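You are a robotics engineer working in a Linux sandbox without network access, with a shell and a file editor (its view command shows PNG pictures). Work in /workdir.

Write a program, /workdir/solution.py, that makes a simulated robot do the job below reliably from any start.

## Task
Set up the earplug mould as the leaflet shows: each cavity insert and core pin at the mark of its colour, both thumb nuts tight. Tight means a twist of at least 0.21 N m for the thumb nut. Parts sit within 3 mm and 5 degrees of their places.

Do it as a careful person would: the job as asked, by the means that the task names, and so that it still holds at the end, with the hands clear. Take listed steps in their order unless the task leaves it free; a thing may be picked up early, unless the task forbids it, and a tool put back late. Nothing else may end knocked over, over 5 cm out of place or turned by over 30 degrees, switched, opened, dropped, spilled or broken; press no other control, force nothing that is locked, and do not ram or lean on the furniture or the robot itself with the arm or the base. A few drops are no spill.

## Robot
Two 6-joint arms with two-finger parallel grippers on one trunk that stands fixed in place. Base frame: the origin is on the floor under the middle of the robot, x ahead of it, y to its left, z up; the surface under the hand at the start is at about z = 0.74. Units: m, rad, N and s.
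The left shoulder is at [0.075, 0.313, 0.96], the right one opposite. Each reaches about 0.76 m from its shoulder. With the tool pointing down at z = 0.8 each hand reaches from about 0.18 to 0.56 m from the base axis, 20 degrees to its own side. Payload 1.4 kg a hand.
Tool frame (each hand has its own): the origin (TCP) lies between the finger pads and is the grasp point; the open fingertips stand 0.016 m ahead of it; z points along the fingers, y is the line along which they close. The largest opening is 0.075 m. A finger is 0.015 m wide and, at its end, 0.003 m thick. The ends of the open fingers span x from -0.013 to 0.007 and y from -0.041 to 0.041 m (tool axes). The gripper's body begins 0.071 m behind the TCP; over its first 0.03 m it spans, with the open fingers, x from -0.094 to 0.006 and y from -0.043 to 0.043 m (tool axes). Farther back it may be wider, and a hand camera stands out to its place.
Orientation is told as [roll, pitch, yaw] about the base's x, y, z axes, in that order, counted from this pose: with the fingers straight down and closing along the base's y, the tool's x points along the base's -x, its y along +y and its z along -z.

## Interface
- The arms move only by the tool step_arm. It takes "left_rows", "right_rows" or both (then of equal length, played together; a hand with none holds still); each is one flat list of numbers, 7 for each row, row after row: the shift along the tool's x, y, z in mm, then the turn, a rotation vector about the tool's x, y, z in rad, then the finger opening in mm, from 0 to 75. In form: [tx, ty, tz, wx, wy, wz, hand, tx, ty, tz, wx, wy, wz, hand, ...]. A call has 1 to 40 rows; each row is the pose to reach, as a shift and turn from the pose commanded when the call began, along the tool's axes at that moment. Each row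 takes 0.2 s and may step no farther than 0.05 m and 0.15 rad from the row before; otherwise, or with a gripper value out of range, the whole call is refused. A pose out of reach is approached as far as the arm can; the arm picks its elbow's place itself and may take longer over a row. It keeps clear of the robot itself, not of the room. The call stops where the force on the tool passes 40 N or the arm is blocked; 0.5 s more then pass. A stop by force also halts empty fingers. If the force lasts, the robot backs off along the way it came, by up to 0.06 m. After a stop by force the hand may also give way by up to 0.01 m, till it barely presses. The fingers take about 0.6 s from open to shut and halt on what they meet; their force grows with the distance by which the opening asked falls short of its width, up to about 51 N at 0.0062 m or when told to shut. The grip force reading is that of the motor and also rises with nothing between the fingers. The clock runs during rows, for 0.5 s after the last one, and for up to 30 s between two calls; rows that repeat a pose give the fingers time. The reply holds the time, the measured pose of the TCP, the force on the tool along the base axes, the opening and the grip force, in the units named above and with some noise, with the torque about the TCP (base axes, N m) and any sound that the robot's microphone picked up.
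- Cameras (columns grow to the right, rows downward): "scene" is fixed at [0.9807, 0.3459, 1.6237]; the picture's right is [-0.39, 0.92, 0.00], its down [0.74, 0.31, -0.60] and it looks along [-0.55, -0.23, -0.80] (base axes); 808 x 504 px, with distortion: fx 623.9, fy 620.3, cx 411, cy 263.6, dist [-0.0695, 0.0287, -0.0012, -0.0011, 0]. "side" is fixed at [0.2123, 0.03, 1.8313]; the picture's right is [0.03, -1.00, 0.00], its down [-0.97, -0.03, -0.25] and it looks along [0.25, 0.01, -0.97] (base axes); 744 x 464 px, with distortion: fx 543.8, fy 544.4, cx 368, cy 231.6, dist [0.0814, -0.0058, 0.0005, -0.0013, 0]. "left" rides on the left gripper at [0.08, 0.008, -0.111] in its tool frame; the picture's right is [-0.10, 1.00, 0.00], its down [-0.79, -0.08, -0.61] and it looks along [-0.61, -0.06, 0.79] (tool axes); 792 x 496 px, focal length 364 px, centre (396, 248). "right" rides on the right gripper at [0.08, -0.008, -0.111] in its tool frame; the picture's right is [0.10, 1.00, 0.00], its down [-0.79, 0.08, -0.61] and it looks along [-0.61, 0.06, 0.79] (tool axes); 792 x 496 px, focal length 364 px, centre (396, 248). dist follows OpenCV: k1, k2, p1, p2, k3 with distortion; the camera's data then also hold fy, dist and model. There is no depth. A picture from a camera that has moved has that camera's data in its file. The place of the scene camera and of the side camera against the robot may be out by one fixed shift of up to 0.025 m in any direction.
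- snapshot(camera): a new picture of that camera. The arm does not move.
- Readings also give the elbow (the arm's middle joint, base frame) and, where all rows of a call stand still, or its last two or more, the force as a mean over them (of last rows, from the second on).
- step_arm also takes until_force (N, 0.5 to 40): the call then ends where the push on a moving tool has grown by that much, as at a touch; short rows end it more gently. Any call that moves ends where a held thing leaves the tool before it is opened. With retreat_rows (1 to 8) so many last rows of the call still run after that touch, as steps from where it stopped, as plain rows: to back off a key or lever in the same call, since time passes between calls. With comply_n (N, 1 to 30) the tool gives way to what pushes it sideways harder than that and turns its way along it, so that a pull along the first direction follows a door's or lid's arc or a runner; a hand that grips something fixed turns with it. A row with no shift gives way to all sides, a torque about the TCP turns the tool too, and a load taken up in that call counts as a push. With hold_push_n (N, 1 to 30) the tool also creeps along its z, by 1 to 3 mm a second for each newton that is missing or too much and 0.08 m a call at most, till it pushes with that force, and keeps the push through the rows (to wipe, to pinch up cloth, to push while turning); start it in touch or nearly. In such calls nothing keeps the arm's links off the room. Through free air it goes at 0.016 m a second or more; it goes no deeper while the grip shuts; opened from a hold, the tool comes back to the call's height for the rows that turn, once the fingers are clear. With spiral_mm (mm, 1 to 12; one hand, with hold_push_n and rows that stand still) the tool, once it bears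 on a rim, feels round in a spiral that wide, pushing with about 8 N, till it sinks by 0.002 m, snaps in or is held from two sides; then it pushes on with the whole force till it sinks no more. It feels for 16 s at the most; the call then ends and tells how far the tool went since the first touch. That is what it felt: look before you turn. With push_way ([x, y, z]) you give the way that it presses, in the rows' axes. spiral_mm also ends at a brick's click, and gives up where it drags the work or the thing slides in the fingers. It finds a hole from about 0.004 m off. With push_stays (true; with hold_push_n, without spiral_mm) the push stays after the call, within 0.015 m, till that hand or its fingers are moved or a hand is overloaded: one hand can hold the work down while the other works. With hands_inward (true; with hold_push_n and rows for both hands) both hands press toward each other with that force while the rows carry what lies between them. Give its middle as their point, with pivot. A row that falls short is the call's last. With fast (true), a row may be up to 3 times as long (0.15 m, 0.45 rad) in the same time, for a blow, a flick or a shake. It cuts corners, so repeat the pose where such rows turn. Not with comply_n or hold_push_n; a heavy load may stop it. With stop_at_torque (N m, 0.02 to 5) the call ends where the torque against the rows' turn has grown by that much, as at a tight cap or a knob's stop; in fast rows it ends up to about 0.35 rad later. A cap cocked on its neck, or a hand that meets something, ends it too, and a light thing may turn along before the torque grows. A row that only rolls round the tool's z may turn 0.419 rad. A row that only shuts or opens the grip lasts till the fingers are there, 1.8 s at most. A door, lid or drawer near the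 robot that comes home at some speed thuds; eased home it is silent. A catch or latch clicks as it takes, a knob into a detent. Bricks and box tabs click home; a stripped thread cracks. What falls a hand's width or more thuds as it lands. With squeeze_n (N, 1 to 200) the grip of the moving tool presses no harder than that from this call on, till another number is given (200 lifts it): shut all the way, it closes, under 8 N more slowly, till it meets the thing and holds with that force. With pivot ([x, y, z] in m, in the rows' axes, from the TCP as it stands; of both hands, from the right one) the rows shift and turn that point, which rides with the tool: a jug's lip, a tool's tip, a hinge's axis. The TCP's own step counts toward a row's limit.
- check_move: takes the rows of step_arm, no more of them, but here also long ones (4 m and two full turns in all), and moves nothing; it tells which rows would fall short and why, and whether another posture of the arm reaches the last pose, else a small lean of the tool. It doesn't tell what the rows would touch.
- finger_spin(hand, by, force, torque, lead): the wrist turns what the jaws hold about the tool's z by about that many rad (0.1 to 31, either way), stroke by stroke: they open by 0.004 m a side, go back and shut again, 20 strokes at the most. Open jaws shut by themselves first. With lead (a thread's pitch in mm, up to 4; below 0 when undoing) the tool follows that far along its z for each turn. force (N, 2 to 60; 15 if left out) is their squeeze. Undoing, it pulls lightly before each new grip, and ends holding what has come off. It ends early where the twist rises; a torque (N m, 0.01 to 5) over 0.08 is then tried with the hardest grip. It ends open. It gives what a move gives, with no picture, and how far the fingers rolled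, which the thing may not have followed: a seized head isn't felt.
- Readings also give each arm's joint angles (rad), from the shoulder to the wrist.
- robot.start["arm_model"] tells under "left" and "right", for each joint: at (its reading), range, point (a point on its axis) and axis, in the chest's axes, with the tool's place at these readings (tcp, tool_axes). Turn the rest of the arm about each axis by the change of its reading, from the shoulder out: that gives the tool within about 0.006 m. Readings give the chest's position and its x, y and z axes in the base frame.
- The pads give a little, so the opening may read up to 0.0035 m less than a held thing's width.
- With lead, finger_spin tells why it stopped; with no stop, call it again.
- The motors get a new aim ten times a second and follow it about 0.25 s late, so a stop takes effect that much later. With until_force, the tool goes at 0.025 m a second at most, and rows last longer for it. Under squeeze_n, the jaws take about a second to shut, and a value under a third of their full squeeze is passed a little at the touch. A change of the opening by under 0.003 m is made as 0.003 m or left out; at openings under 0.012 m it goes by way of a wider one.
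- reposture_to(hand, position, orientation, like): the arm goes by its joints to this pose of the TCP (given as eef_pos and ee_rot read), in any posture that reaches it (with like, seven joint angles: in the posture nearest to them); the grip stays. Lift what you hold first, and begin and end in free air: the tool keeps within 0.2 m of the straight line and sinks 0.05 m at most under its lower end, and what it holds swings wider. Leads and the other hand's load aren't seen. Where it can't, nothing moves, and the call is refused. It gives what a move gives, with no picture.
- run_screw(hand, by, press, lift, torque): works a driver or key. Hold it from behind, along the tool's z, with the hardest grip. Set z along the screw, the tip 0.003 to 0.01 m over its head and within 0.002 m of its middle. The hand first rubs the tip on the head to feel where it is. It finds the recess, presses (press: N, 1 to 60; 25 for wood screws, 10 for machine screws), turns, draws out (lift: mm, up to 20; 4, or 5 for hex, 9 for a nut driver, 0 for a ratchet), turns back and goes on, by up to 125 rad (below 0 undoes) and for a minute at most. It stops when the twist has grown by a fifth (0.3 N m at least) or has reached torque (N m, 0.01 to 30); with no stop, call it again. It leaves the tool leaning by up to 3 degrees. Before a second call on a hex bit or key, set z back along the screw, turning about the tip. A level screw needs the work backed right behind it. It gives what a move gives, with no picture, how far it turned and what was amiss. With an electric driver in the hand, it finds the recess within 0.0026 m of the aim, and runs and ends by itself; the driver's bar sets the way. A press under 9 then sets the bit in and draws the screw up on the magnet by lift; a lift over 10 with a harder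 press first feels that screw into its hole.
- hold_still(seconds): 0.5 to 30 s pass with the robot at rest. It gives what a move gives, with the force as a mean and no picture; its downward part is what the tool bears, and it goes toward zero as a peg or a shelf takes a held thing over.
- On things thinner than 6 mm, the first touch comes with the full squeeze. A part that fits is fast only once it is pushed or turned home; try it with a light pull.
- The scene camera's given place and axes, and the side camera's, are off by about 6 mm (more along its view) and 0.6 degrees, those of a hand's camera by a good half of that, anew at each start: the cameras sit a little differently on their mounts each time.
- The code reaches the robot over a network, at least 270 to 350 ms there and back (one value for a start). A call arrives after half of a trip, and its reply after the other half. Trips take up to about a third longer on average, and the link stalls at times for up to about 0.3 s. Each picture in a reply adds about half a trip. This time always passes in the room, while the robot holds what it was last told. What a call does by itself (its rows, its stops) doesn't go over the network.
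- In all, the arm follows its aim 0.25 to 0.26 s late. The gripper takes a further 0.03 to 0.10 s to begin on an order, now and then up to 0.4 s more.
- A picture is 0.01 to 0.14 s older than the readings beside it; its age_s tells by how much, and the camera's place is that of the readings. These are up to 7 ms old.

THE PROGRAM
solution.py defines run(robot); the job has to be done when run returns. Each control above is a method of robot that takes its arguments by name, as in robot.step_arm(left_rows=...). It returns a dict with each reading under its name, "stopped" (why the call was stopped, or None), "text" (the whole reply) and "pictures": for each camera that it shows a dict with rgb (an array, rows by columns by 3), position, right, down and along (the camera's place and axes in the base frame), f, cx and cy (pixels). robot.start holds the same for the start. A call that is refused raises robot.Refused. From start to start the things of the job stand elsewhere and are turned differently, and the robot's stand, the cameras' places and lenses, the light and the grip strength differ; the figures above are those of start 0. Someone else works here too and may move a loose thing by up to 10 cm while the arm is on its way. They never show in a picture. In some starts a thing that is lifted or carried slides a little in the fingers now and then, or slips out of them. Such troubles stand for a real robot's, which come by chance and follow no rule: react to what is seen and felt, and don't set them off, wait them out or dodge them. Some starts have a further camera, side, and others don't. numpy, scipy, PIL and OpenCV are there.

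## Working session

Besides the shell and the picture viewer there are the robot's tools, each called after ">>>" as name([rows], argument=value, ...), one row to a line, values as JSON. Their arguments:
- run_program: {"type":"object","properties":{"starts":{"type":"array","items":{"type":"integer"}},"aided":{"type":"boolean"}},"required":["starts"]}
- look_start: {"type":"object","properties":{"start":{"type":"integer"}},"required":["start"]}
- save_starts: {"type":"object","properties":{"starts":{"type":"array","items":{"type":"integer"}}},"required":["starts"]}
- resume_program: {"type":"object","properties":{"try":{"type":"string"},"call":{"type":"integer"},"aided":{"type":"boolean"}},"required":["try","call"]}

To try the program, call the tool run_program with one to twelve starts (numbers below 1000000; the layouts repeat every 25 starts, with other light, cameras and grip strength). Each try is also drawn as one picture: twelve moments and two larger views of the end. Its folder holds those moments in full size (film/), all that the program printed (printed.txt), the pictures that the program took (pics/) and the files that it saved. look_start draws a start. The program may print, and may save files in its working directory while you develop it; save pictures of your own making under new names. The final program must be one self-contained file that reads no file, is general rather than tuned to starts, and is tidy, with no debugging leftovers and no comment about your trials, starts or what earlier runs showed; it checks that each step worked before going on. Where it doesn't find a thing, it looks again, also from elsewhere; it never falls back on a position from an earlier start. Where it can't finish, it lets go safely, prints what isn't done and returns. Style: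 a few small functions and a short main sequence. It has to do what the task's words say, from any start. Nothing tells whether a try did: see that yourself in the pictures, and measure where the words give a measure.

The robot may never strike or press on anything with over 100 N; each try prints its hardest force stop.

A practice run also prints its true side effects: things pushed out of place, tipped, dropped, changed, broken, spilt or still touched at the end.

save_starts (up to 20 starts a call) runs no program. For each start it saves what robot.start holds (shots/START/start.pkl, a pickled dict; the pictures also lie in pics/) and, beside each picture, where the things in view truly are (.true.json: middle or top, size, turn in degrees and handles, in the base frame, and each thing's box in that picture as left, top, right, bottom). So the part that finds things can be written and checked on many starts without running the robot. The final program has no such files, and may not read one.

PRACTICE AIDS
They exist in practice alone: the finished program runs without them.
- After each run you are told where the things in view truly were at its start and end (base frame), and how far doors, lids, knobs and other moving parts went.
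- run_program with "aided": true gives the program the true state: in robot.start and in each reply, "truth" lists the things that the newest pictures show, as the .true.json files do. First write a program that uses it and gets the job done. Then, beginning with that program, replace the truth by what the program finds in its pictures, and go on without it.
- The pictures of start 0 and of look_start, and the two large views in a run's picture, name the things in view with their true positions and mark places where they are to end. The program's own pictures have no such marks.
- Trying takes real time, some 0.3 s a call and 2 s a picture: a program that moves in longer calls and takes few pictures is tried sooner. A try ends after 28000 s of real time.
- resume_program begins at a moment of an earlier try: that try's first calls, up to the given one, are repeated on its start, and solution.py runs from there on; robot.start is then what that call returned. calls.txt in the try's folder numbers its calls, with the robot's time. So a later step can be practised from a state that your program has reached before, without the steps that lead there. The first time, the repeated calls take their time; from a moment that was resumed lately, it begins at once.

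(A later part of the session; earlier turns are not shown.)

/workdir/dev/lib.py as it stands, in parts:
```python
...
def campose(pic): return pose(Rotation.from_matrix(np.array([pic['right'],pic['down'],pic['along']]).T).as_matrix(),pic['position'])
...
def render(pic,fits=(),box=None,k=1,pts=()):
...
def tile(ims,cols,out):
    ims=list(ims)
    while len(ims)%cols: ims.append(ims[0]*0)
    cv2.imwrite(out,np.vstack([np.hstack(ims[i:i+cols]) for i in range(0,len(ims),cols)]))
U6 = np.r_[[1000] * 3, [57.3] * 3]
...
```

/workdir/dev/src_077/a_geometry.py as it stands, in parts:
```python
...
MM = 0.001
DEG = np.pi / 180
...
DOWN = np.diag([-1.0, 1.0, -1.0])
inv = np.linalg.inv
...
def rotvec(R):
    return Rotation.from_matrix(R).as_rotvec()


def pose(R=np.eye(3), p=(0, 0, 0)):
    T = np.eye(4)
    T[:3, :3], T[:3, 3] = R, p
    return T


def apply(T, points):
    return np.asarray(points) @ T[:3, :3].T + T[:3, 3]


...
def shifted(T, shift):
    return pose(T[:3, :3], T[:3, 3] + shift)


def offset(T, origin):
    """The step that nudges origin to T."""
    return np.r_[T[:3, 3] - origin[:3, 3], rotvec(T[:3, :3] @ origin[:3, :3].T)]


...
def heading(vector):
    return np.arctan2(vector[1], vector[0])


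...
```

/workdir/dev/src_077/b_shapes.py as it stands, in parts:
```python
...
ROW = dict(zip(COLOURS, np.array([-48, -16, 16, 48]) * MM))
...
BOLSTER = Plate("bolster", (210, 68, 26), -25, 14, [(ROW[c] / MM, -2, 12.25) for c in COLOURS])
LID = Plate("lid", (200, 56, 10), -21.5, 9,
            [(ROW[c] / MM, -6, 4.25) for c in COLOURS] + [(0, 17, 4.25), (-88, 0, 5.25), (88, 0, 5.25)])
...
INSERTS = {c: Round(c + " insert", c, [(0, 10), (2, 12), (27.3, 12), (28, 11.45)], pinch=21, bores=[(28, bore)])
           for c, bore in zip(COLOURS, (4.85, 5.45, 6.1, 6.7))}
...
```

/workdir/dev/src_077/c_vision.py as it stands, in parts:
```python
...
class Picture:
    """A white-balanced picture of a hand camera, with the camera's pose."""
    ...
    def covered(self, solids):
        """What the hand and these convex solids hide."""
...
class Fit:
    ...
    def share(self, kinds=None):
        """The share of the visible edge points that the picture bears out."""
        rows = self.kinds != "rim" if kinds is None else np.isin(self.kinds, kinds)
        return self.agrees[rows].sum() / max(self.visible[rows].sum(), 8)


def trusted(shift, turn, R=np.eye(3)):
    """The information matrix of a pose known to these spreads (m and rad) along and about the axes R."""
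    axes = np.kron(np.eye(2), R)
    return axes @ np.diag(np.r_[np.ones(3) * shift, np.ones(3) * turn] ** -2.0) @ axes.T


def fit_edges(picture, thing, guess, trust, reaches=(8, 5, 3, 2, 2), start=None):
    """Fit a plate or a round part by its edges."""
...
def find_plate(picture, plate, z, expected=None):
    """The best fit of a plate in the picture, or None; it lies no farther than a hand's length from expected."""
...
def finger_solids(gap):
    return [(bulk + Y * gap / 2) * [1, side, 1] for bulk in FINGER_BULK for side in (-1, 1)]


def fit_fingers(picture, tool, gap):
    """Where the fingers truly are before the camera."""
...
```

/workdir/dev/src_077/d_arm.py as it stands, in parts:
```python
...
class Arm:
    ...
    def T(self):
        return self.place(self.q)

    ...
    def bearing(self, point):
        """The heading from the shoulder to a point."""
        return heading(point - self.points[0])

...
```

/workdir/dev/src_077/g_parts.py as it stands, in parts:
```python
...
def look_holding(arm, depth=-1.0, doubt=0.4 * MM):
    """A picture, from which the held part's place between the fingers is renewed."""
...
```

```bash
cd /workdir; cp dev/final_077.py solution.py; for s in 748 773 798 823; do echo "== $s"; awk '/STEP fit_lid/{f=1} f' runs/080_start$s/log.txt | grep -v "learn\|narrow" | cut -c1-330 | head -60; done
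```

```text
== 748
[81] STEP fit_lid lid call 252
[84] lid [ 607.78 -161.39  763.92] -87.54566854244942 [0.03 0.01 1.  ] [ 8.98  9.98 -0.79]
[85]   near lid [ 609.16 -158.92  765.01] [0.   0.01 1.  ] 0.99
[86]   near lid [ 608.64 -158.53  764.68] [0.   0.01 1.  ] 0.94
[86]   gripped 0.0566
[87]    held [ 0.11  1.18  0.68 -0.12 -0.    0.25] 0.93
[88]    loose 0.78 0.77
[88]    loose 0.78 0.77
[88]    held [-0.02  0.04  0.02 -0.04  0.    0.  ] 0.78
[88] LAY call 271
[89]    loose 0.76 0.77
[89]    loose 0.76 0.77
[89]    held [ 0.07  0.04 -0.16 -0.09 -0.    0.03] 0.76
[90]    loose 0.71 0.71
[90]    loose 0.71 0.71
[90]    held [-0.02  0.01  0.04 -0.17 -0.16 -0.07] 0.71
[90]    track [-0.02 -0.36  0.13 -0.09  0.14 -0.07] 0.84 164
[90]   at [ 1.36 43.86 35.13]
[90]    trim 6 [0.28 0.11 0.04]
[90]    seek [-0.78  1.01 -5.96] 1.5
[90]    SEEK True [-0.78  1.01 -5.96] lid [289.97 -55.17 810.68] 97.97515513781188 [0.02 0.01 1.  ] mould [294.77 -53.72 766.64] 97.97469351620978 [0. 0. 1.]
[90]    TRUTH seek {'name': 'mould bolster', 'centre': [0.305, -0.054, 0.773], 'size': [0.21, 0.068, 0.066], 'yaw': 98.0, 'tilt': 0, 'foot_top_z': [0.74, 0.806]}
[90]    TRUTH seek {'name': 'mould lid plate', 'centre': [0.3, -0.055, 0.804], 'size': [0.2, 0.056, 0.01], 'yaw': 98.0, 'tilt': 0, 'foot_top_z': [0.799, 0.81]}
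[90]    down 8.748652971707251 8.333629108755353
[90]    down 8.333629108755353 8.30995670513441
[90]    down 8.30995670513441 7.771199143719397
[90]    down 7.771199143719397 7.653580164542727
[90]    down 7.653580164542727 7.654220096092214
[90]    down 7.654220096092214 7.6521497227424184
[90]    down 7.6521497227424184 7.680127933654086
[90]    down 7.680127933654086 7.676698513409491
[90]    down 7.676698513409491 7.643955559488845
[90]    down 7.643955559488845 7.643955559488845
[91]    loose 0.73 0.72
[91]    loose 0.73 0.73
[91]    held [ 0.08 -0.03 -0.12  0.05 -0.19  0.39] 0.73
[91]    track [ 0.25  0.73  0.6   0.01 -0.1   0.04] 0.82 156
[91]   at [-1.19 45.86 33.71]
[91]    trim 5 [0.15 0.14 0.1 ]
[91]    seek [-1.33  1.5  -6.02] 1.5
[91]    SEEK True [-1.33  1.5  -6.02] lid [289.75 -55.07 811.22] 98.05791986655464 [0.02 0.01 1.  ] mould [295.02 -53.   767.24] 98.01630890573539 [-0.  0.  1.]
[91]    TRUTH seek {'name': 'mould bolster', 'centre': [0.305, -0.054, 0.773], 'size': [0.21, 0.068, 0.066], 'yaw': 98.0, 'tilt': 0, 'foot_top_z': [0.74, 0.806]}
[91]    TRUTH seek {'name': 'mould lid plate', 'centre': [0.3, -0.055, 0.805], 'size': [0.2, 0.056, 0.01], 'yaw': 98.0, 'tilt': 0, 'foot_top_z': [0.8, 0.81]}
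[91]    down 0.2267398281344049 -0.38744580746711765
[91]    down -0.38744580746711765 -0.5544371884330969
[92]    track [-0.73 -0.07 -0.37 -0.02  0.05 -0.05] 0.77 54
[92]  seated [0.27 1.95]
== 773
[80] STEP fit_lid lid call 248
[82] lid [ 606.71 -158.59  765.45] -87.23703904535489 [-0.02  0.01  1.  ] [9. 0. 0.]
[83]   near lid [ 607.86 -158.07  764.34] [ 0.01 -0.    1.  ] 1.0
[84]   near lid [ 608.62 -158.04  763.52] [ 0.01 -0.    1.  ] 1.0
[84]   gripped 0.0565
[85]    loose 0.34 0.99
[85]    held [ 0.49  1.39 -5.36 -0.26 -0.16  0.01] 0.99
[86]    held [ 0.04  0.02 -0.04 -0.08  0.1  -0.  ] 0.78
[86] LAY call 265
[87]    loose 0.76 0.77
[87]    loose 0.76 0.77
[87]    held [-0.05 -0.03  0.19  0.16 -0.15 -0.01] 0.76
[88]    loose 0.71 0.75
[88]    loose 0.71 0.73
[88]    held [-0.07 -0.02  0.2   0.16 -0.11 -0.02] 0.71
[88]    track [-0.05 -0.82  0.5   0.01  0.48 -0.06] 0.91 191
[88]   at [ 0.76 44.88 34.79]
[88]    trim 3 [0.1  0.04 0.04]
[88]    seek [-1.13  1.14 -5.71] 1.5
[88]    SEEK True [-1.13  1.14 -5.71] lid [295.04 -52.45 811.58] 94.93098054672753 [0.03 0.01 1.  ] mould [299.5  -50.8  767.24] 94.90437234151918 [ 0.01 -0.    1.  ]
[88]    TRUTH seek {'name': 'mould bolster', 'centre': [0.309, -0.053, 0.773], 'size': [0.21, 0.068, 0.066], 'yaw': 95.0, 'tilt': 0, 'foot_top_z': [0.74, 0.806]}
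[88]    TRUTH seek {'name': 'mould lid plate', 'centre': [0.305, -0.055, 0.807], 'size': [0.2, 0.056, 0.01], 'yaw': 95.0, 'tilt': 2, 'foot_top_z': [0.8, 0.815]}
[88]    down -1.3072403367321053 -1.3649116539626305
[89]    track [ 0.96  0.09 -0.75 -0.24 -0.2  -0.08] 1.0 62
[89]  seated [-0.9   1.98]
== 798
[81] STEP fit_lid lid call 266
[83] lid [ 606.67 -161.51  765.49] -87.65876400701386 [-0.02  0.02  1.  ] [ 5.98  9.99 -0.52]
[84]   near lid [ 610.18 -158.17  764.5 ] [ 0. -0.  1.] 0.99
[85]   near lid [ 612.67 -158.    763.43] [-0.01 -0.    1.  ] 0.76
[85]   gripped 0.0566
[86]    loose 0.26 0.91
[86]    held [ 0.61 -3.72 -0.06  0.02 -0.33  0.84] 0.91
[87]    held [-0.01 -0.02  0.03  0.06 -0.02  0.05] 0.8
[87] LAY call 283
[88]    loose 0.69 0.69
[88]    loose 0.69 0.7
[88]    held [ 0.01 -0.01  0.01  0.06 -0.    0.04] 0.69
[89]    loose 0.69 0.7
[89]    loose 0.69 0.7
[89]    held [ 0.02  0.   -0.05  0.04 -0.39 -0.02] 0.69
[89]    track [-0.02 -0.79  0.3   0.05  0.43 -0.22] 0.87 164
[89]   at [ 1.36 43.38 36.28]
[89]    trim 7 [0.16 0.16 0.14]
[89]    seek [-1.1   1.09 -6.07] 1.5
[89]    SEEK True [-1.1   1.09 -6.07] lid [293.37 -56.72 810.89] 95.98345502865749 [0.02 0.01 1.  ] mould [297.9  -55.02 766.92] 95.91517886850227 [ 0.01 -0.    1.  ]
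[89]    TRUTH seek {'name': 'mould bolster', 'centre': [0.307, -0.057, 0.773], 'size': [0.21, 0.068, 0.066], 'yaw': 96.0, 'tilt': 0, 'foot_top_z': [0.74, 0.806]}
[89]    TRUTH seek {'name': 'mould lid plate', 'centre': [0.302, -0.059, 0.806], 'size': [0.2, 0.056, 0.01], 'yaw': 96.0, 'tilt': 2, 'foot_top_z': [0.799, 0.813]}
[89]    down -0.4531568899420191 -0.926735147170954
[89]    down -0.926735147170954 -1.1861889855616925
[90]    track [ 0.72  0.55 -0.3  -0.07 -0.18 -0.06] 1.0 62
[90]  seated [-0.58  1.99]
== 823
[81] STEP fit_lid lid call 273
[83] lid [ 607.11 -161.4   764.69] -88.06118070083112 [-0.04  0.02  1.  ] [ 5.98  9.99 -0.52]
[84]   near lid [ 610.23 -158.93  764.87] [0.01 0.01 1.  ] 0.98
[85]   near lid [ 610.49 -158.62  765.06] [0.   0.01 1.  ] 0.09
[85]   gripped 0.0562
[86]    loose 0.17 0.94
[86]    held [ 1.68 -1.86  1.82 -0.66  0.23  2.  ] 0.94
[86] TROUBLE a pose is out of reach
[86] LAY call 295
[87]    loose 0.77 0.76
[87]    loose 0.77 0.77
[87]    held [ 0.02 -0.03 -0.14 -0.08  0.23  0.07] 0.77
[88]    loose 0.72 0.72
[88]    loose 0.72 0.72
[88]    held [ 0.03 -0.05 -0.11 -0.14 -0.06  0.04] 0.72
[88]    track [-0.17 -0.83 -0.22 -0.12  0.38 -0.11] 0.83 175
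[88]   at [ 3.46 41.61 35.17]
[88]    trim 5 [0.05 0.12 0.05]
[88]    seek [-1.14  1.21 -7.33] 1.5
[88]    SEEK True [-1.14  1.21 -7.33] lid [290.15 -56.87 809.4 ] 97.11092251546745 [0.02 0.02 1.  ] mould [294.81 -55.18 766.68] 97.13289853545176 [0.01 0.   1.  ]
[88]    TRUTH seek {'name': 'mould bolster', 'centre': [0.304, -0.057, 0.773], 'size': [0.21, 0.068, 0.066], 'yaw': 97.0, 'tilt': 0, 'foot_top_z': [0.74, 0.806]}
[88]    TRUTH seek {'name': 'mould lid plate', 'centre': [0.299, -0.059, 0.804], 'size': [0.2, 0.056, 0.01], 'yaw': 98.0, 'tilt': 2, 'foot_top_z': [0.797, 0.812]}
[88]    down -0.6213207127645226 -0.709136001174955
[89]    track [ 0.29  0.43 -0.13  0.05 -0.18 -0.05] 0.88 55
[89]  seated [-1.01  1.96]
```

```bash
cd /workdir; cat dev/lib.py; cat src/c_vision.py
```

```text
import sys,glob,pickle,json,time
exec(''.join(open(f).read() for f in sorted(glob.glob('/workdir/src/*.py'))))
np.set_printoptions(precision=3,suppress=True,linewidth=170)
def campose(pic): return pose(Rotation.from_matrix(np.array([pic['right'],pic['down'],pic['along']]).T).as_matrix(),pic['position'])
def read_pose(r,side): return pose(Rotation.from_euler('xyz',r[side+'_ee_rot']).as_matrix()@DOWN,r[side+'_eef_pos'])
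def render(pic,fits=(),box=None,k=1,pts=()):
    a=(np.clip(pic.rgb*.65,0,1)**.7*255).astype(np.uint8)[...,::-1]
    x0,y0,x1,y1=box or (0,0,792,496)
    a=cv2.resize(a[y0:y1,x0:x1],None,fx=k,fy=k,interpolation=cv2.INTER_CUBIC).copy()
    def dot(u,c): cv2.circle(a,tuple(np.clip(np.round((u-[x0,y0]+.5)*k-.5),-9e3,9e3).astype(int).tolist()),1 if k>1.5 else 0,c,-1)
    for f in fits:
        if f is None: continue
        for u,v,g in zip(f.seen,f.visible,f.agrees):
            if v: dot(u,(0,255,0) if g else (0,0,255))
    for P in pts:
        for u in pic.project(P): dot(u,(0,255,255))
    return a
def tile(ims,cols,out):
    ims=list(ims)
    while len(ims)%cols: ims.append(ims[0]*0)
    cv2.imwrite(out,np.vstack([np.hstack(ims[i:i+cols]) for i in range(0,len(ims),cols)]))
U6 = np.r_[[1000] * 3, [57.3] * 3]
def log(*a): pass
class FakeRobot:
    def __init__(s,n): s.start=pickle.load(open(f'/workdir/shots/{n}/start.pkl','rb'))
def things(n):
    out={}
    for f in glob.glob(f'/workdir/shots/{n}/pics/*.true.json'):
        for t in json.load(open(f))['things']: out[(t['name'],tuple(t['centre']))]=t
    return list(out.values())


# ---------------------------------------------------------------- pictures

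class Picture:
    """A white-balanced picture of a hand camera, with the camera's pose."""

    def __init__(self, data, camera):
        rgb = data["rgb"].astype(np.float32)
        grey = rgb.mean(axis=2)
        bright = (grey > np.median(grey)) & (rgb.max(axis=2) < 250)
        self.rgb = rgb / np.median(rgb[bright], axis=0)
        self.hsv = cv2.cvtColor(cv2.GaussianBlur(self.rgb, (0, 0), 0.7), cv2.COLOR_RGB2HSV)
        self.f, self.centre = data["f"], np.array([data["cx"], data["cy"]]) - 0.5
        self.camera, self.masks = camera, {}
        self.hidden = np.zeros(grey.shape, np.uint8)

    def mask(self, colour):
        if colour not in self.masks:
            hue, saturation, value = cv2.split(self.hsv)
            low, high = HUES[colour]
            least = 0.42 if colour in ("brass", "orange") else 0.25
            inside = ((hue - low) % 360 < high - low) & (saturation > least) & (saturation * value > 0.035)
            self.masks[colour] = inside.astype(np.float32)
        return self.masks[colour]

    def blobs(self, colour, least=12):
        """The pixels of each patch of a colour."""
        mask = cv2.morphologyEx(self.mask(colour).astype(np.uint8), cv2.MORPH_OPEN, np.ones((2, 2)))
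        _, labels, stats, _ = cv2.connectedComponentsWithStats(mask)
        return [np.argwhere(labels[y:y + h, x:x + w] == i)[:, ::-1] + [x - 0.5, y - 0.5]
                for i, (x, y, w, h, area) in enumerate(stats) if i and area >= least]

    def spots(self):
        """About where the coloured things are that stand on the bench."""
        return [self.on_level(blob.mean(axis=0), TABLE + 0.026) for c in HUES for blob in self.blobs(c, 40)]

    def project(self, points):
        q = (points - self.camera[:3, 3]) @ self.camera[:3, :3]
        return self.f * q[..., :2] / np.maximum(q[..., 2:], 0.01) + self.centre

    def ray(self, pixel):
        return unit(self.camera[:3, :3] @ np.r_[(pixel - self.centre) / self.f, 1])

    def on_level(self, pixel, z):
        ray = self.ray(pixel)
        return self.camera[:3, 3] + ray * (z - self.camera[2, 3]) / min(ray[2], -0.05)

    def covered(self, solids):
        """What the hand and these convex solids hide."""
        hidden = self.hidden.copy()
        for solid in solids:
            hull = cv2.convexHull(np.round(self.project(solid)).astype(np.int32))
            cv2.fillConvexPoly(hidden, hull, 1)
            cv2.polylines(hidden, [hull], True, 1, 4)
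        return hidden

    def hide(self, solids):
        self.hidden = self.covered(solids)

    def without(self, solids):
        """This picture with some solids hidden."""
        picture = copy.copy(self)
        picture.hide(solids)
        return picture

    def shows(self, pixels, hidden):
        size = np.array(hidden.shape[::-1])
        inside = np.all((pixels > 3) & (pixels < size - 4), axis=-1)
        cells = np.clip(np.round(pixels).astype(int), 0, size - 1)
        return inside & (hidden[cells[..., 1], cells[..., 0]] == 0)

    def tinted(self, part, T):
        """The share of a part's colours that the picture shows, were the part at pose T."""
        shown = []
        for colour, points in part.tints.items():
            pixels = self.project(apply(T, points))
            column, row = np.round(pixels[self.shows(pixels, self.hidden)]).astype(int).T
            shown += list(self.mask(colour)[row, column])
        return sum(shown) / max(len(shown), 4)

    def find_edges(self, pixels, outward, kinds, reach):
        """How far outward each expected edge truly lies, and whether it was found."""
        steps = np.arange(-reach - 2, reach + 2.1, 0.5)
        grid = pixels[:, None] + steps[:, None] * outward[:, None]
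        along = (outward[:, ::-1] * [1, -1])[:, None]

        def scan(image):
            return sum(cv2.remap(image, (grid + k * along).astype(np.float32), None, cv2.INTER_LINEAR,
                                 borderMode=cv2.BORDER_REPLICATE) for k in (-0.8, 0, 0.8)) / 3

        colour = scan(self.rgb)
        change = colour[:, 5:-3] - colour[:, 3:-5]
        strength = norm(change, axis=2)
        score = strength / np.sqrt(norm(colour[:, 4:-4], axis=2) + 0.1)
        for kind in set(kinds):
            rows = kinds == kind
            if kind in HUES:
                inside = scan(self.mask(kind))[rows]
                score[rows] *= np.clip(inside[:, :-8] - inside[:, 8:], 0, 1) ** 2
            elif kind == "hole":
                score[rows] *= change[rows].sum(axis=2) > 0
        score[:, 1:-1] *= (strength[:, 1:-1] >= strength[:, :-2]) & (strength[:, 1:-1] >= strength[:, 2:])
        score *= 1 - 0.5 * (steps[4:-4] / reach) ** 2
        best = score[:, 1:-1].argmax(axis=1) + 1
        rows = np.arange(len(best))
        a, b, c = (strength[rows, best + k] for k in (-1, 0, 1))
        peak = np.clip((a - c) / np.minimum(a - 2 * b + c, -1e-9), -1, 1)
        return steps[4:-4][best] + 0.25 * peak, score[rows, best] > 0.025


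class Fit:
    """A thing's pose, moved from a guess until its edges lie on those of a picture.

    edges(T) gives the edge points and their kinds at pose T; trust is the information
    matrix of the guess, and sharpness that of the picture alone.
    """

    def __init__(self, picture, guess, trust, edges, hidden, reaches=(8, 5, 3, 2, 2), start=None):
        self.T = guess if start is None else start
        for reach in reaches:
            points, directions, self.kinds = edges(self.T)
            pixels = picture.project(points)
            outward = unit(picture.project(points + 1e-4 * directions) - pixels)[:, ::-1] * [-1, 1]
            self.visible = picture.shows(pixels, hidden)
            shift, found = picture.find_edges(pixels, outward, self.kinds, reach)
            used = (found & self.visible) * np.where(self.kinds == "rim", 0.3, 1.0)
            self.seen = pixels + shift[:, None] * outward
            own = apply(inv(self.T), points)
            for width in (reach / 2, reach / 4, reach / 5):
                points = apply(self.T, own)
                pixels = picture.project(points)
                miss = np.sum((self.seen - pixels) * outward, axis=1)
                slope = np.stack([np.sum((picture.project(points + 1e-5 * e) - pixels) * outward, axis=1)
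                                  for e in np.eye(3)], axis=1) / 1e-5
                J = np.c_[slope, np.cross(points - self.T[:3, 3], slope)]
                weighted = J.T * used / (1 + (miss / width) ** 2) / 0.7 ** 2
                self.sharpness = weighted @ J
                pull = weighted @ miss - trust @ offset(self.T, guess)
                self.T = nudged(self.T, np.linalg.solve(self.sharpness + trust, pull))
        self.miss = np.where(found & self.visible, miss, 9)
        self.agrees = np.abs(self.miss) < 0.9
        self.trust = inv(inv(trust + self.sharpness / 4) + inv(trusted(0.6 * MM, 0.4 * DEG)))

    def share(self, kinds=None):
        """The share of the visible edge points that the picture bears out."""
        rows = self.kinds != "rim" if kinds is None else np.isin(self.kinds, kinds)
        return self.agrees[rows].sum() / max(self.visible[rows].sum(), 8)


def trusted(shift, turn, R=np.eye(3)):
    """The information matrix of a pose known to these spreads (m and rad) along and about the axes R."""
    axes = np.kron(np.eye(2), R)
    return axes @ np.diag(np.r_[np.ones(3) * shift, np.ones(3) * turn] ** -2.0) @ axes.T


def fit_edges(picture, thing, guess, trust, reaches=(8, 5, 3, 2, 2), start=None):
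    """Fit a plate or a round part by its edges."""
    def edges(T):
        rows, kinds = thing.edges(apply(inv(T), picture.camera[:3, 3]))
        return apply(T, rows[:, :3]), rows[:, 3:] @ T[:3, :3].T, kinds

    return Fit(picture, guess, trust, edges, picture.hidden, reaches, start)


def on_bench(point):
    return 0.1 < point[0] < 0.69 and abs(point[1]) < 0.7 and -0.025 < point[2] - TABLE < 0.09


def plate_guesses(picture, plate, z):
    """Level poses at which a plate's marks would lie on patches of their colours."""
    spots = {c: [picture.on_level(b.mean(axis=0), z) for b in picture.blobs(c)] for c in COLOURS}
    guesses = []
    for first, second in itertools.combinations(COLOURS, 2):
        for a, b in itertools.product(spots[first], spots[second]):
            scale = norm(b - a) / (ROW[second] - ROW[first])
            if 0.75 < scale < 1.3 and on_bench(a):
                expected = {c: a + unit(b - a) * scale * (ROW[c] - ROW[first]) for c in COLOURS}
                votes = sum(any(norm(s - expected[c]) < 6 * MM for s in spots[c]) for c in COLOURS)
                R = rot(heading(b - a) * Z)
                eye = picture.camera[:3, 3]
                guesses.append((votes, pose(R, eye + (a - eye) / scale - R @ plate.marks[first])))
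    distinct = []
    for _, T in sorted(guesses, key=lambda g: -g[0]):
        if all(norm(T[:3, 3] - other[:3, 3]) > 12 * MM for other in distinct):
            distinct.append(T)
    return [T @ pose(p=-Y * aside * MM) for aside in (0, 8, 16, 24) for T in distinct[:5]]


def find_plate(picture, plate, z, expected=None):
    """The best fit of a plate in the picture, or None; it lies no farther than a hand's length from expected."""
    trust, best = trusted(0.02, 4 * DEG), None
    guesses = plate_guesses(picture, plate, z)
    if expected is not None:
        guesses = [T for T in [expected] + guesses if norm(offset(T, expected)[:2]) < 0.16]
    for guess in guesses:
        fit = fit_edges(picture, plate, guess, trust)
        fit = fit_edges(picture, plate, fit.T, trust, (3, 2, 2))
        marks, holes = fit.share(COLOURS), fit.share(["hole", "edge"])
        sound = (min(marks, holes) > 0.55 and marks + holes > 1.33 and fit.agrees.sum() > 60
                 and abs(fit.T[2, 3] - z) < 0.045 and angle_between(fit.T[:3, 2], Z) < 14 * DEG)
        if sound and (best is None or fit.agrees.sum() > best.agrees.sum()):
            best = fit
        if best and best.share() > 0.8:
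            break
    return best


def finger_solids(gap):
    return [(bulk + Y * gap / 2) * [1, side, 1] for bulk in FINGER_BULK for side in (-1, 1)]


def fit_fingers(picture, tool, gap):
    """Where the fingers truly are before the camera."""
    outline = np.vstack([line(*edge) for edge in FINGER_OUTLINE]) + np.r_[Y * gap / 2, 0, 0, 0]
    both = np.vstack([outline * [1, 1, 1, -1, -1, -1], outline * [1, -1, 1, 1, -1, 1]])

    def edges(T):
        return apply(T, both[:, :3]), both[:, 3:] @ T[:3, :3].T, np.full(len(both), "hole")

    return Fit(picture, tool, trusted(5 * MM, 1e-4), edges, np.zeros_like(picture.hidden), (24, 16, 10, 5, 3, 2))


def fit_patch(picture, part, guess, trust, reaches=(8, 5, 3)):
    """A rough fit of a round part by the outline of its colour."""
    def edges(T):
        points = apply(T, part.patch)
        pixels = picture.project(points)
        ring = cv2.convexHull(pixels.astype(np.float32), clockwise=True, returnPoints=False)[:, 0]
        ring = np.r_[ring, ring[0]]
        run = np.r_[0, np.cumsum(norm(np.diff(pixels[ring], axis=0), axis=1))]
        at = (np.arange(40) + 0.5) / 40 * run[-1]

        def outline(where):
            return np.stack([np.interp(where, run, points[ring, k], period=run[-1]) for k in range(3)], axis=1)

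        return outline(at), unit(outline(at + 1) - outline(at - 1)), np.full(len(at), part.colour)

    return Fit(picture, guess, trust, edges, picture.hidden, reaches)


def fit_round(picture, part, guess, trust):
    return fit_edges(picture, part, guess, trust, (3, 2, 2), fit_patch(picture, part, guess, trust).T)


def overlap(picture, part, T, outline):
    """How well a part's colour at pose T covers an outline, from 0 to 1."""
    hull = cv2.convexHull(picture.project(apply(T, part.patch)).astype(np.float32))
    common = cv2.intersectConvexConvex(outline, hull)[0]
    return common / (cv2.contourArea(outline) + cv2.contourArea(hull) - common)


def resting(picture, part, outline, R, z):
    """The pose, turned by R and resting at height z, that puts a part's colour behind an outline."""
    T = pose(R, Z * (z - part.lowest(pose(R))))
    middle = apply(T, part.middle)
    centre = (outline[:, 0].min(axis=0) + outline[:, 0].max(axis=0)) / 2
    return shifted(T, picture.on_level(centre, middle[2]) - middle)


def by_sight(picture, T, depth, turn):
    """The trust in a pose that is known along the line of sight to within depth, and less well across it."""
    return trusted([3 * MM, 3 * MM, depth], turn, swing(Z, unit(T[:3, 3] - picture.camera[:3, 3])))


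def fit_resting(picture, part, outline, T):
    """A round part's pose from a rough guess, with the share and the number of its edge points that are seen."""
    shown, turn = part.loose(T), 0.3 * DEG if abs(T[2, 2]) > 0.99 else 7 * DEG
    for _ in range(2):
        fit = fit_round(picture, shown, T, trusted(np.array([8, 8, 3]) * MM, turn))
        T = fit.T
    sound = fit.share() > 0.62 and overlap(picture, shown, T, outline) > 0.65
    if T[2, 2] > np.cos((13 if part.sleeve else 7) * DEG):
        T = pose(p=apply(T, part.middle) - part.middle)
    return T, sound * (fit.share() + fit.share(["edge", "rim"])) / 2, fit.agrees.sum()


def find_rounds(picture, part, likely, levels):
    """The poses of such parts, the surest first; likely is their expected stance.

    They rest on one of the levels, each given by its height and a test of its extent.
    """
    found = []
    for blob in picture.blobs(part.colour, 60):
        if not picture.shows(blob, picture.hidden).all():
            continue
        outline, fits = cv2.convexHull(blob.astype(np.float32)), []
        for stances, count, credit in [([likely], 2, 0.1), *STANCES]:
            guesses = [(resting(picture, part.loose(R), outline, R, z), spans) for R in stances for z, spans in levels]
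            guesses = [(overlap(picture, part.loose(T), T, outline), T) for T, spans in guesses if spans(T[:3, 3])]
            for cover, guess in sorted(guesses, key=lambda guess: -guess[0])[:count]:
                if cover > 0.55:
                    T, share, points = fit_resting(picture, part, outline, guess)
                    fits.append((share + credit + 0.004 * points, share + credit, T))
        merit, score, T = max(fits, key=lambda fit: fit[0], default=(0, 0, None))
        log("   blob", len(blob), round(score, 2), T is not None and np.r_[T[:3, 3] * 1000, T[:3, 2]])
        if score > 0.8:
            found.append((merit, T))
    return [T for _, T in sorted(found, key=lambda fit: -fit[0])]
```

```bash
cd /workdir; cat > /tmp/s748.py <<'EOF'
exec(open('/workdir/dev/lib.py').read())
from PIL import Image
r='/workdir/runs/079_start748'
calls=[l.split() for l in open(r+'/calls.txt')]
snaps=[int(c[0]) for c in calls if c[-1]=='snapshot']
ps=sorted([p for p in glob.glob(r+'/pics/*.png') if not p.split('/')[-1].startswith('000')],key=lambda f:int(f.split('/')[-1].split('_')[0]))
m=dict(zip(snaps,ps))
MOUNT=pose(Rotation.from_matrix(np.array([[0.1,1,0],[-0.79,0.08,-0.61],[-0.61,0.06,0.79]]).T).as_matrix(),(0.08,-0.008,-0.111))
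def raw(c):
    f=m[c]; d=json.load(open(f[:-4]+'.json')); d['rgb']=np.array(Image.open(f).convert('RGB')); return Picture(d,campose(d))
p=raw(2); tool=p.camera@inv(MOUNT); fit=fit_fingers(p,tool,0.075); print('fingers',fit.share(),offset(fit.T,tool)*U6)
MOUNT=inv(fit.T)@p.camera
def load(c,gap):
    p=raw(c); tool=p.camera@inv(MOUNT)
    p.hidden=p.covered([apply(tool,s) for s in finger_solids(gap)]); return p,tool
FULL=BOLSTER
for c,part in INSERTS.items():
    FULL=FULL.bearing(ROW[c]/MM,-2,16,12,part.top_rings)
EOF
cat > /tmp/a.py <<'EOF'
exec(open('/tmp/s748.py').read())
ims=[]
for c,gap in ((255,.075),(257,.075),(263,.0566),(265,.0566),(268,.0566),(270,.0566)):
    p,tool=load(c,gap)
    if c<264:
        f=find_plate(p,LID,p.camera[2,3]-0.135) or find_plate(p,LID,0.764)
    else:
        f=fit_edges(p,LID,tool@g,trusted(2*MM,2*DEG),(5,3,2,2))
    if f is None: print(c,None); continue
    g=inv(tool)@f.T
    print(c,round(f.share(),2),'in tool',g[:3,3]*1000,rotvec(g[:3,:3]@DOWN)/DEG,'world',f.T[:3,3]*1000,heading(f.T[:3,0])/DEG,f.T[:3,2])
    ims.append(render(p,[f],(160,0,640,440),1.1))
tile(ims,3,'/workdir/view/sheet.png')
EOF
python3 /tmp/a.py
```

```text
fingers 0.9868421052631579 [-2.452 -1.338  3.379  0.     0.    -0.   ]
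255 0.94 in tool [ 5.576 12.306 17.471] [  4.942 -10.254  -0.643] world [ 618.778 -156.221  775.112] -86.24726310650969 [-0.056 -0.001  0.998]
257 0.98 in tool [ 1.205  5.146 15.174] [ 5.131 -9.889 -0.734] world [ 620.716 -152.589  773.68 ] -85.97695884746486 [-0.06   0.001  0.998]
263 None
265 0.16 in tool [ 0.229  5.294 15.64 ] [ 8.059 -9.377 -0.567] world [ 624.09  -153.843  805.761] -86.35947299490932 [-0.033 -0.016  0.999]
268 0.12 in tool [ 0.047  5.357 16.103] [ 9.188 -9.327 -0.387] world [232.209 -47.213 836.221] 95.69641659880952 [-0.08  -0.07   0.994]
270 0.16 in tool [ 0.37   5.134 15.398] [10.681 -9.122  0.102] world [260.164 -48.121 816.327] 95.04690011884593 [-0.102 -0.063  0.993]
```

View /workdir/view/sheet.png

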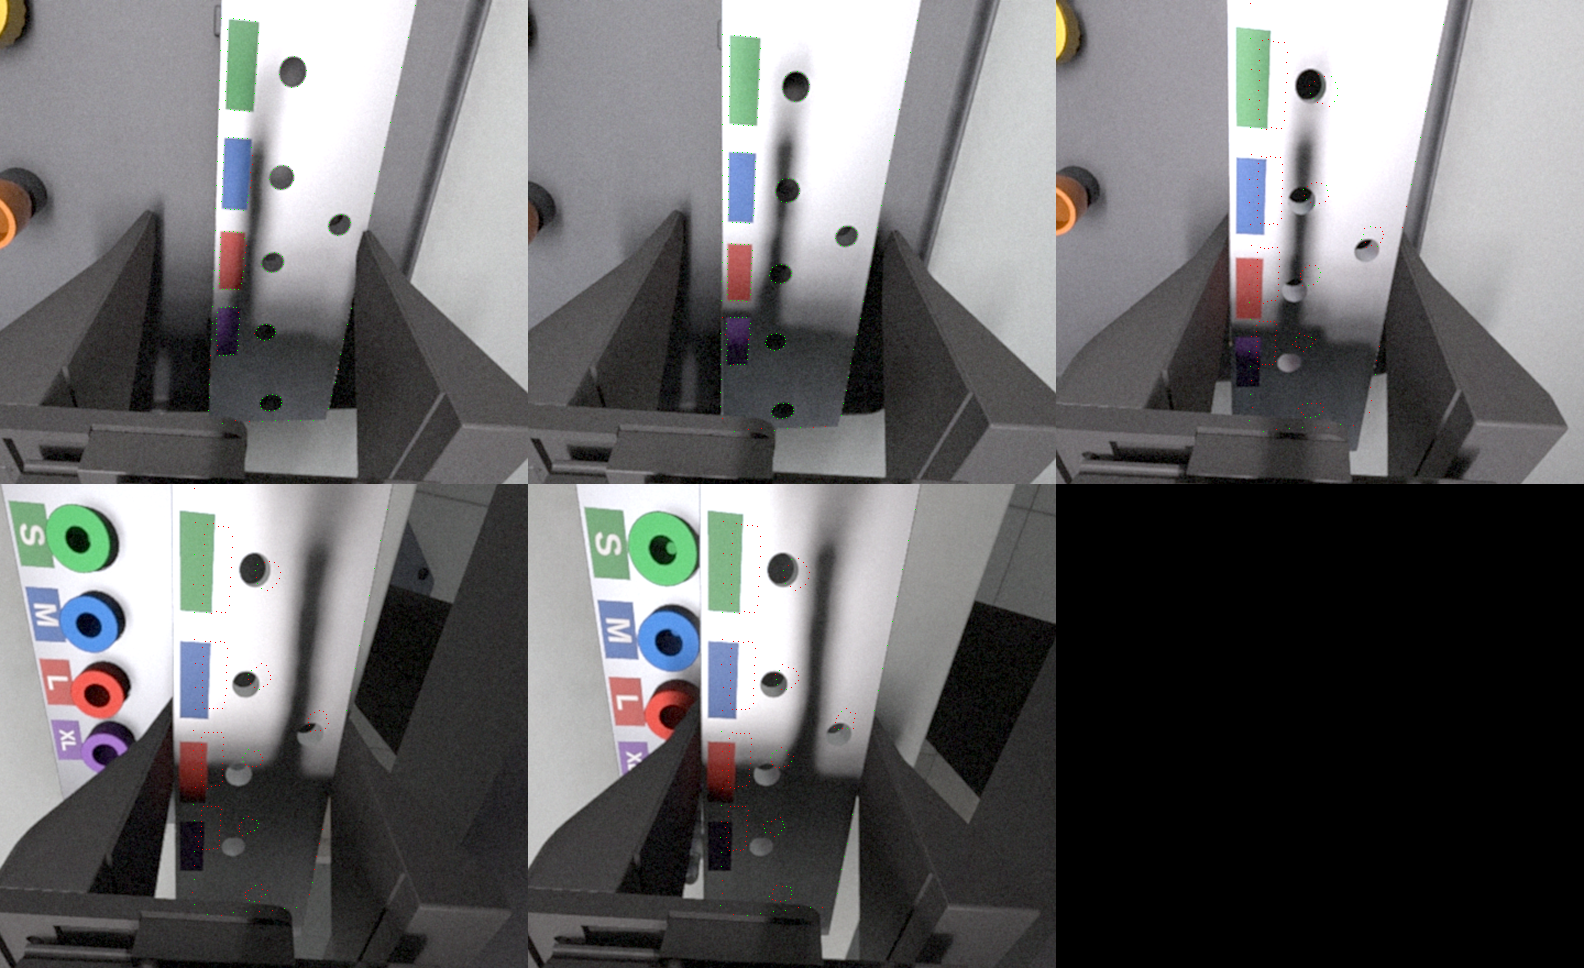

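```bash
cd /workdir; cat > /tmp/a.py <<'EOF'
exec(open('/tmp/s748.py').read())
log=print
class A:
    held=LID
    def look(s): return s.p
a=A()
p,tool=load(257,.075); f=find_plate(p,LID,0.772)
p,tool=load(263,.0566); a.grasp=inv(tool)@f.T
def show(g): return np.r_[g[:3,3]*1000,rotvec(g[:3,:3]@DOWN)/DEG]
print('expected',show(a.grasp))
ims=[]
for c in (263,265,268,270,289,310):
    a.p,a.T=load(c,.0566)
    p0=copy.copy(a.p)
    look_holding(a)
    f=fit_edges(p0,LID,a.T@a.grasp,trusted(1e-6,1e-6),(2,))
    best=max((fit_edges(p0,LID,shifted(a.T@a.grasp,a.T[:3,:3]@np.array(d)*MM),trusted(10*MM,5*DEG),(8,5,3,2,2)) for d in itertools.product((-6,0,6),repeat=3)),key=lambda f:f.agrees.sum())
    print(c,'program',show(a.grasp),round(f.share(),2),' wide',show(inv(a.T)@best.T),round(best.share(),2))
    ims.append(render(p0,[f],(160,0,640,440),1.1))
tile(ims,3,'/workdir/view/sheet.png')
EOF
python3 /tmp/a.py
```

```text
fingers 0.9868421052631579 [-2.452 -1.338  3.379  0.     0.    -0.   ]
expected [  3.908   8.674   1.964   5.267 -10.263  -1.231]
   loose 0.11 0.19
   loose 0.11 0.23
   held [-0.103  0.309  0.217  0.068  0.288 -0.08 ] 0.11
263 program [ 3.805  8.983  2.181  5.324 -9.978 -1.329] 0.1  wide [  3.976   0.409   1.66    5.3   -10.325  -0.   ] 0.86
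   loose 0.09 0.14
   loose 0.09 0.15
   held [-0.165 -0.534  0.185  0.107  0.111 -0.114] 0.09
265 program [ 3.64   8.449  2.366  5.42  -9.871 -1.457] 0.08  wide [ 3.982  0.449  1.556  5.171 -9.612 -0.04 ] 0.74
   loose 0.1 0.14
   loose 0.1 0.14
   held [ 0.141 -0.141  0.189 -0.013  0.155  0.08 ] 0.1
268 program [ 3.781  8.309  2.555  5.412 -9.713 -1.384] 0.09  wide [ 3.931  0.498  2.304  5.664 -8.097 -0.072] 0.53
   loose 0.16 0.22
   loose 0.16 0.17
   held [ 0.146  0.46  -0.087 -0.016 -0.134  0.046] 0.16
270 program [ 3.927  8.768  2.468  5.401 -9.845 -1.331] 0.16  wide [ 4.006  0.435  1.558  4.966 -9.933  0.047] 0.64
   loose 0.18 0.18
   loose 0.18 0.2
   held [ 0.373  0.133 -0.076 -0.084 -0.028  0.296] 0.18
289 program [ 4.3    8.901  2.392  5.344 -9.86  -1.027] 0.16  wide [ 4.096  0.809  1.083  3.796 -8.889 -0.506] 0.56
   loose 0.14 0.22
   loose 0.14 0.19
   held [ 0.021 -0.091  0.051  0.013 -0.203  0.047] 0.14
310 program [  4.321   8.81    2.443   5.363 -10.06   -0.971] 0.14  wide [ 3.968  0.615  1.272  4.506 -8.758 -0.22 ] 0.59
```

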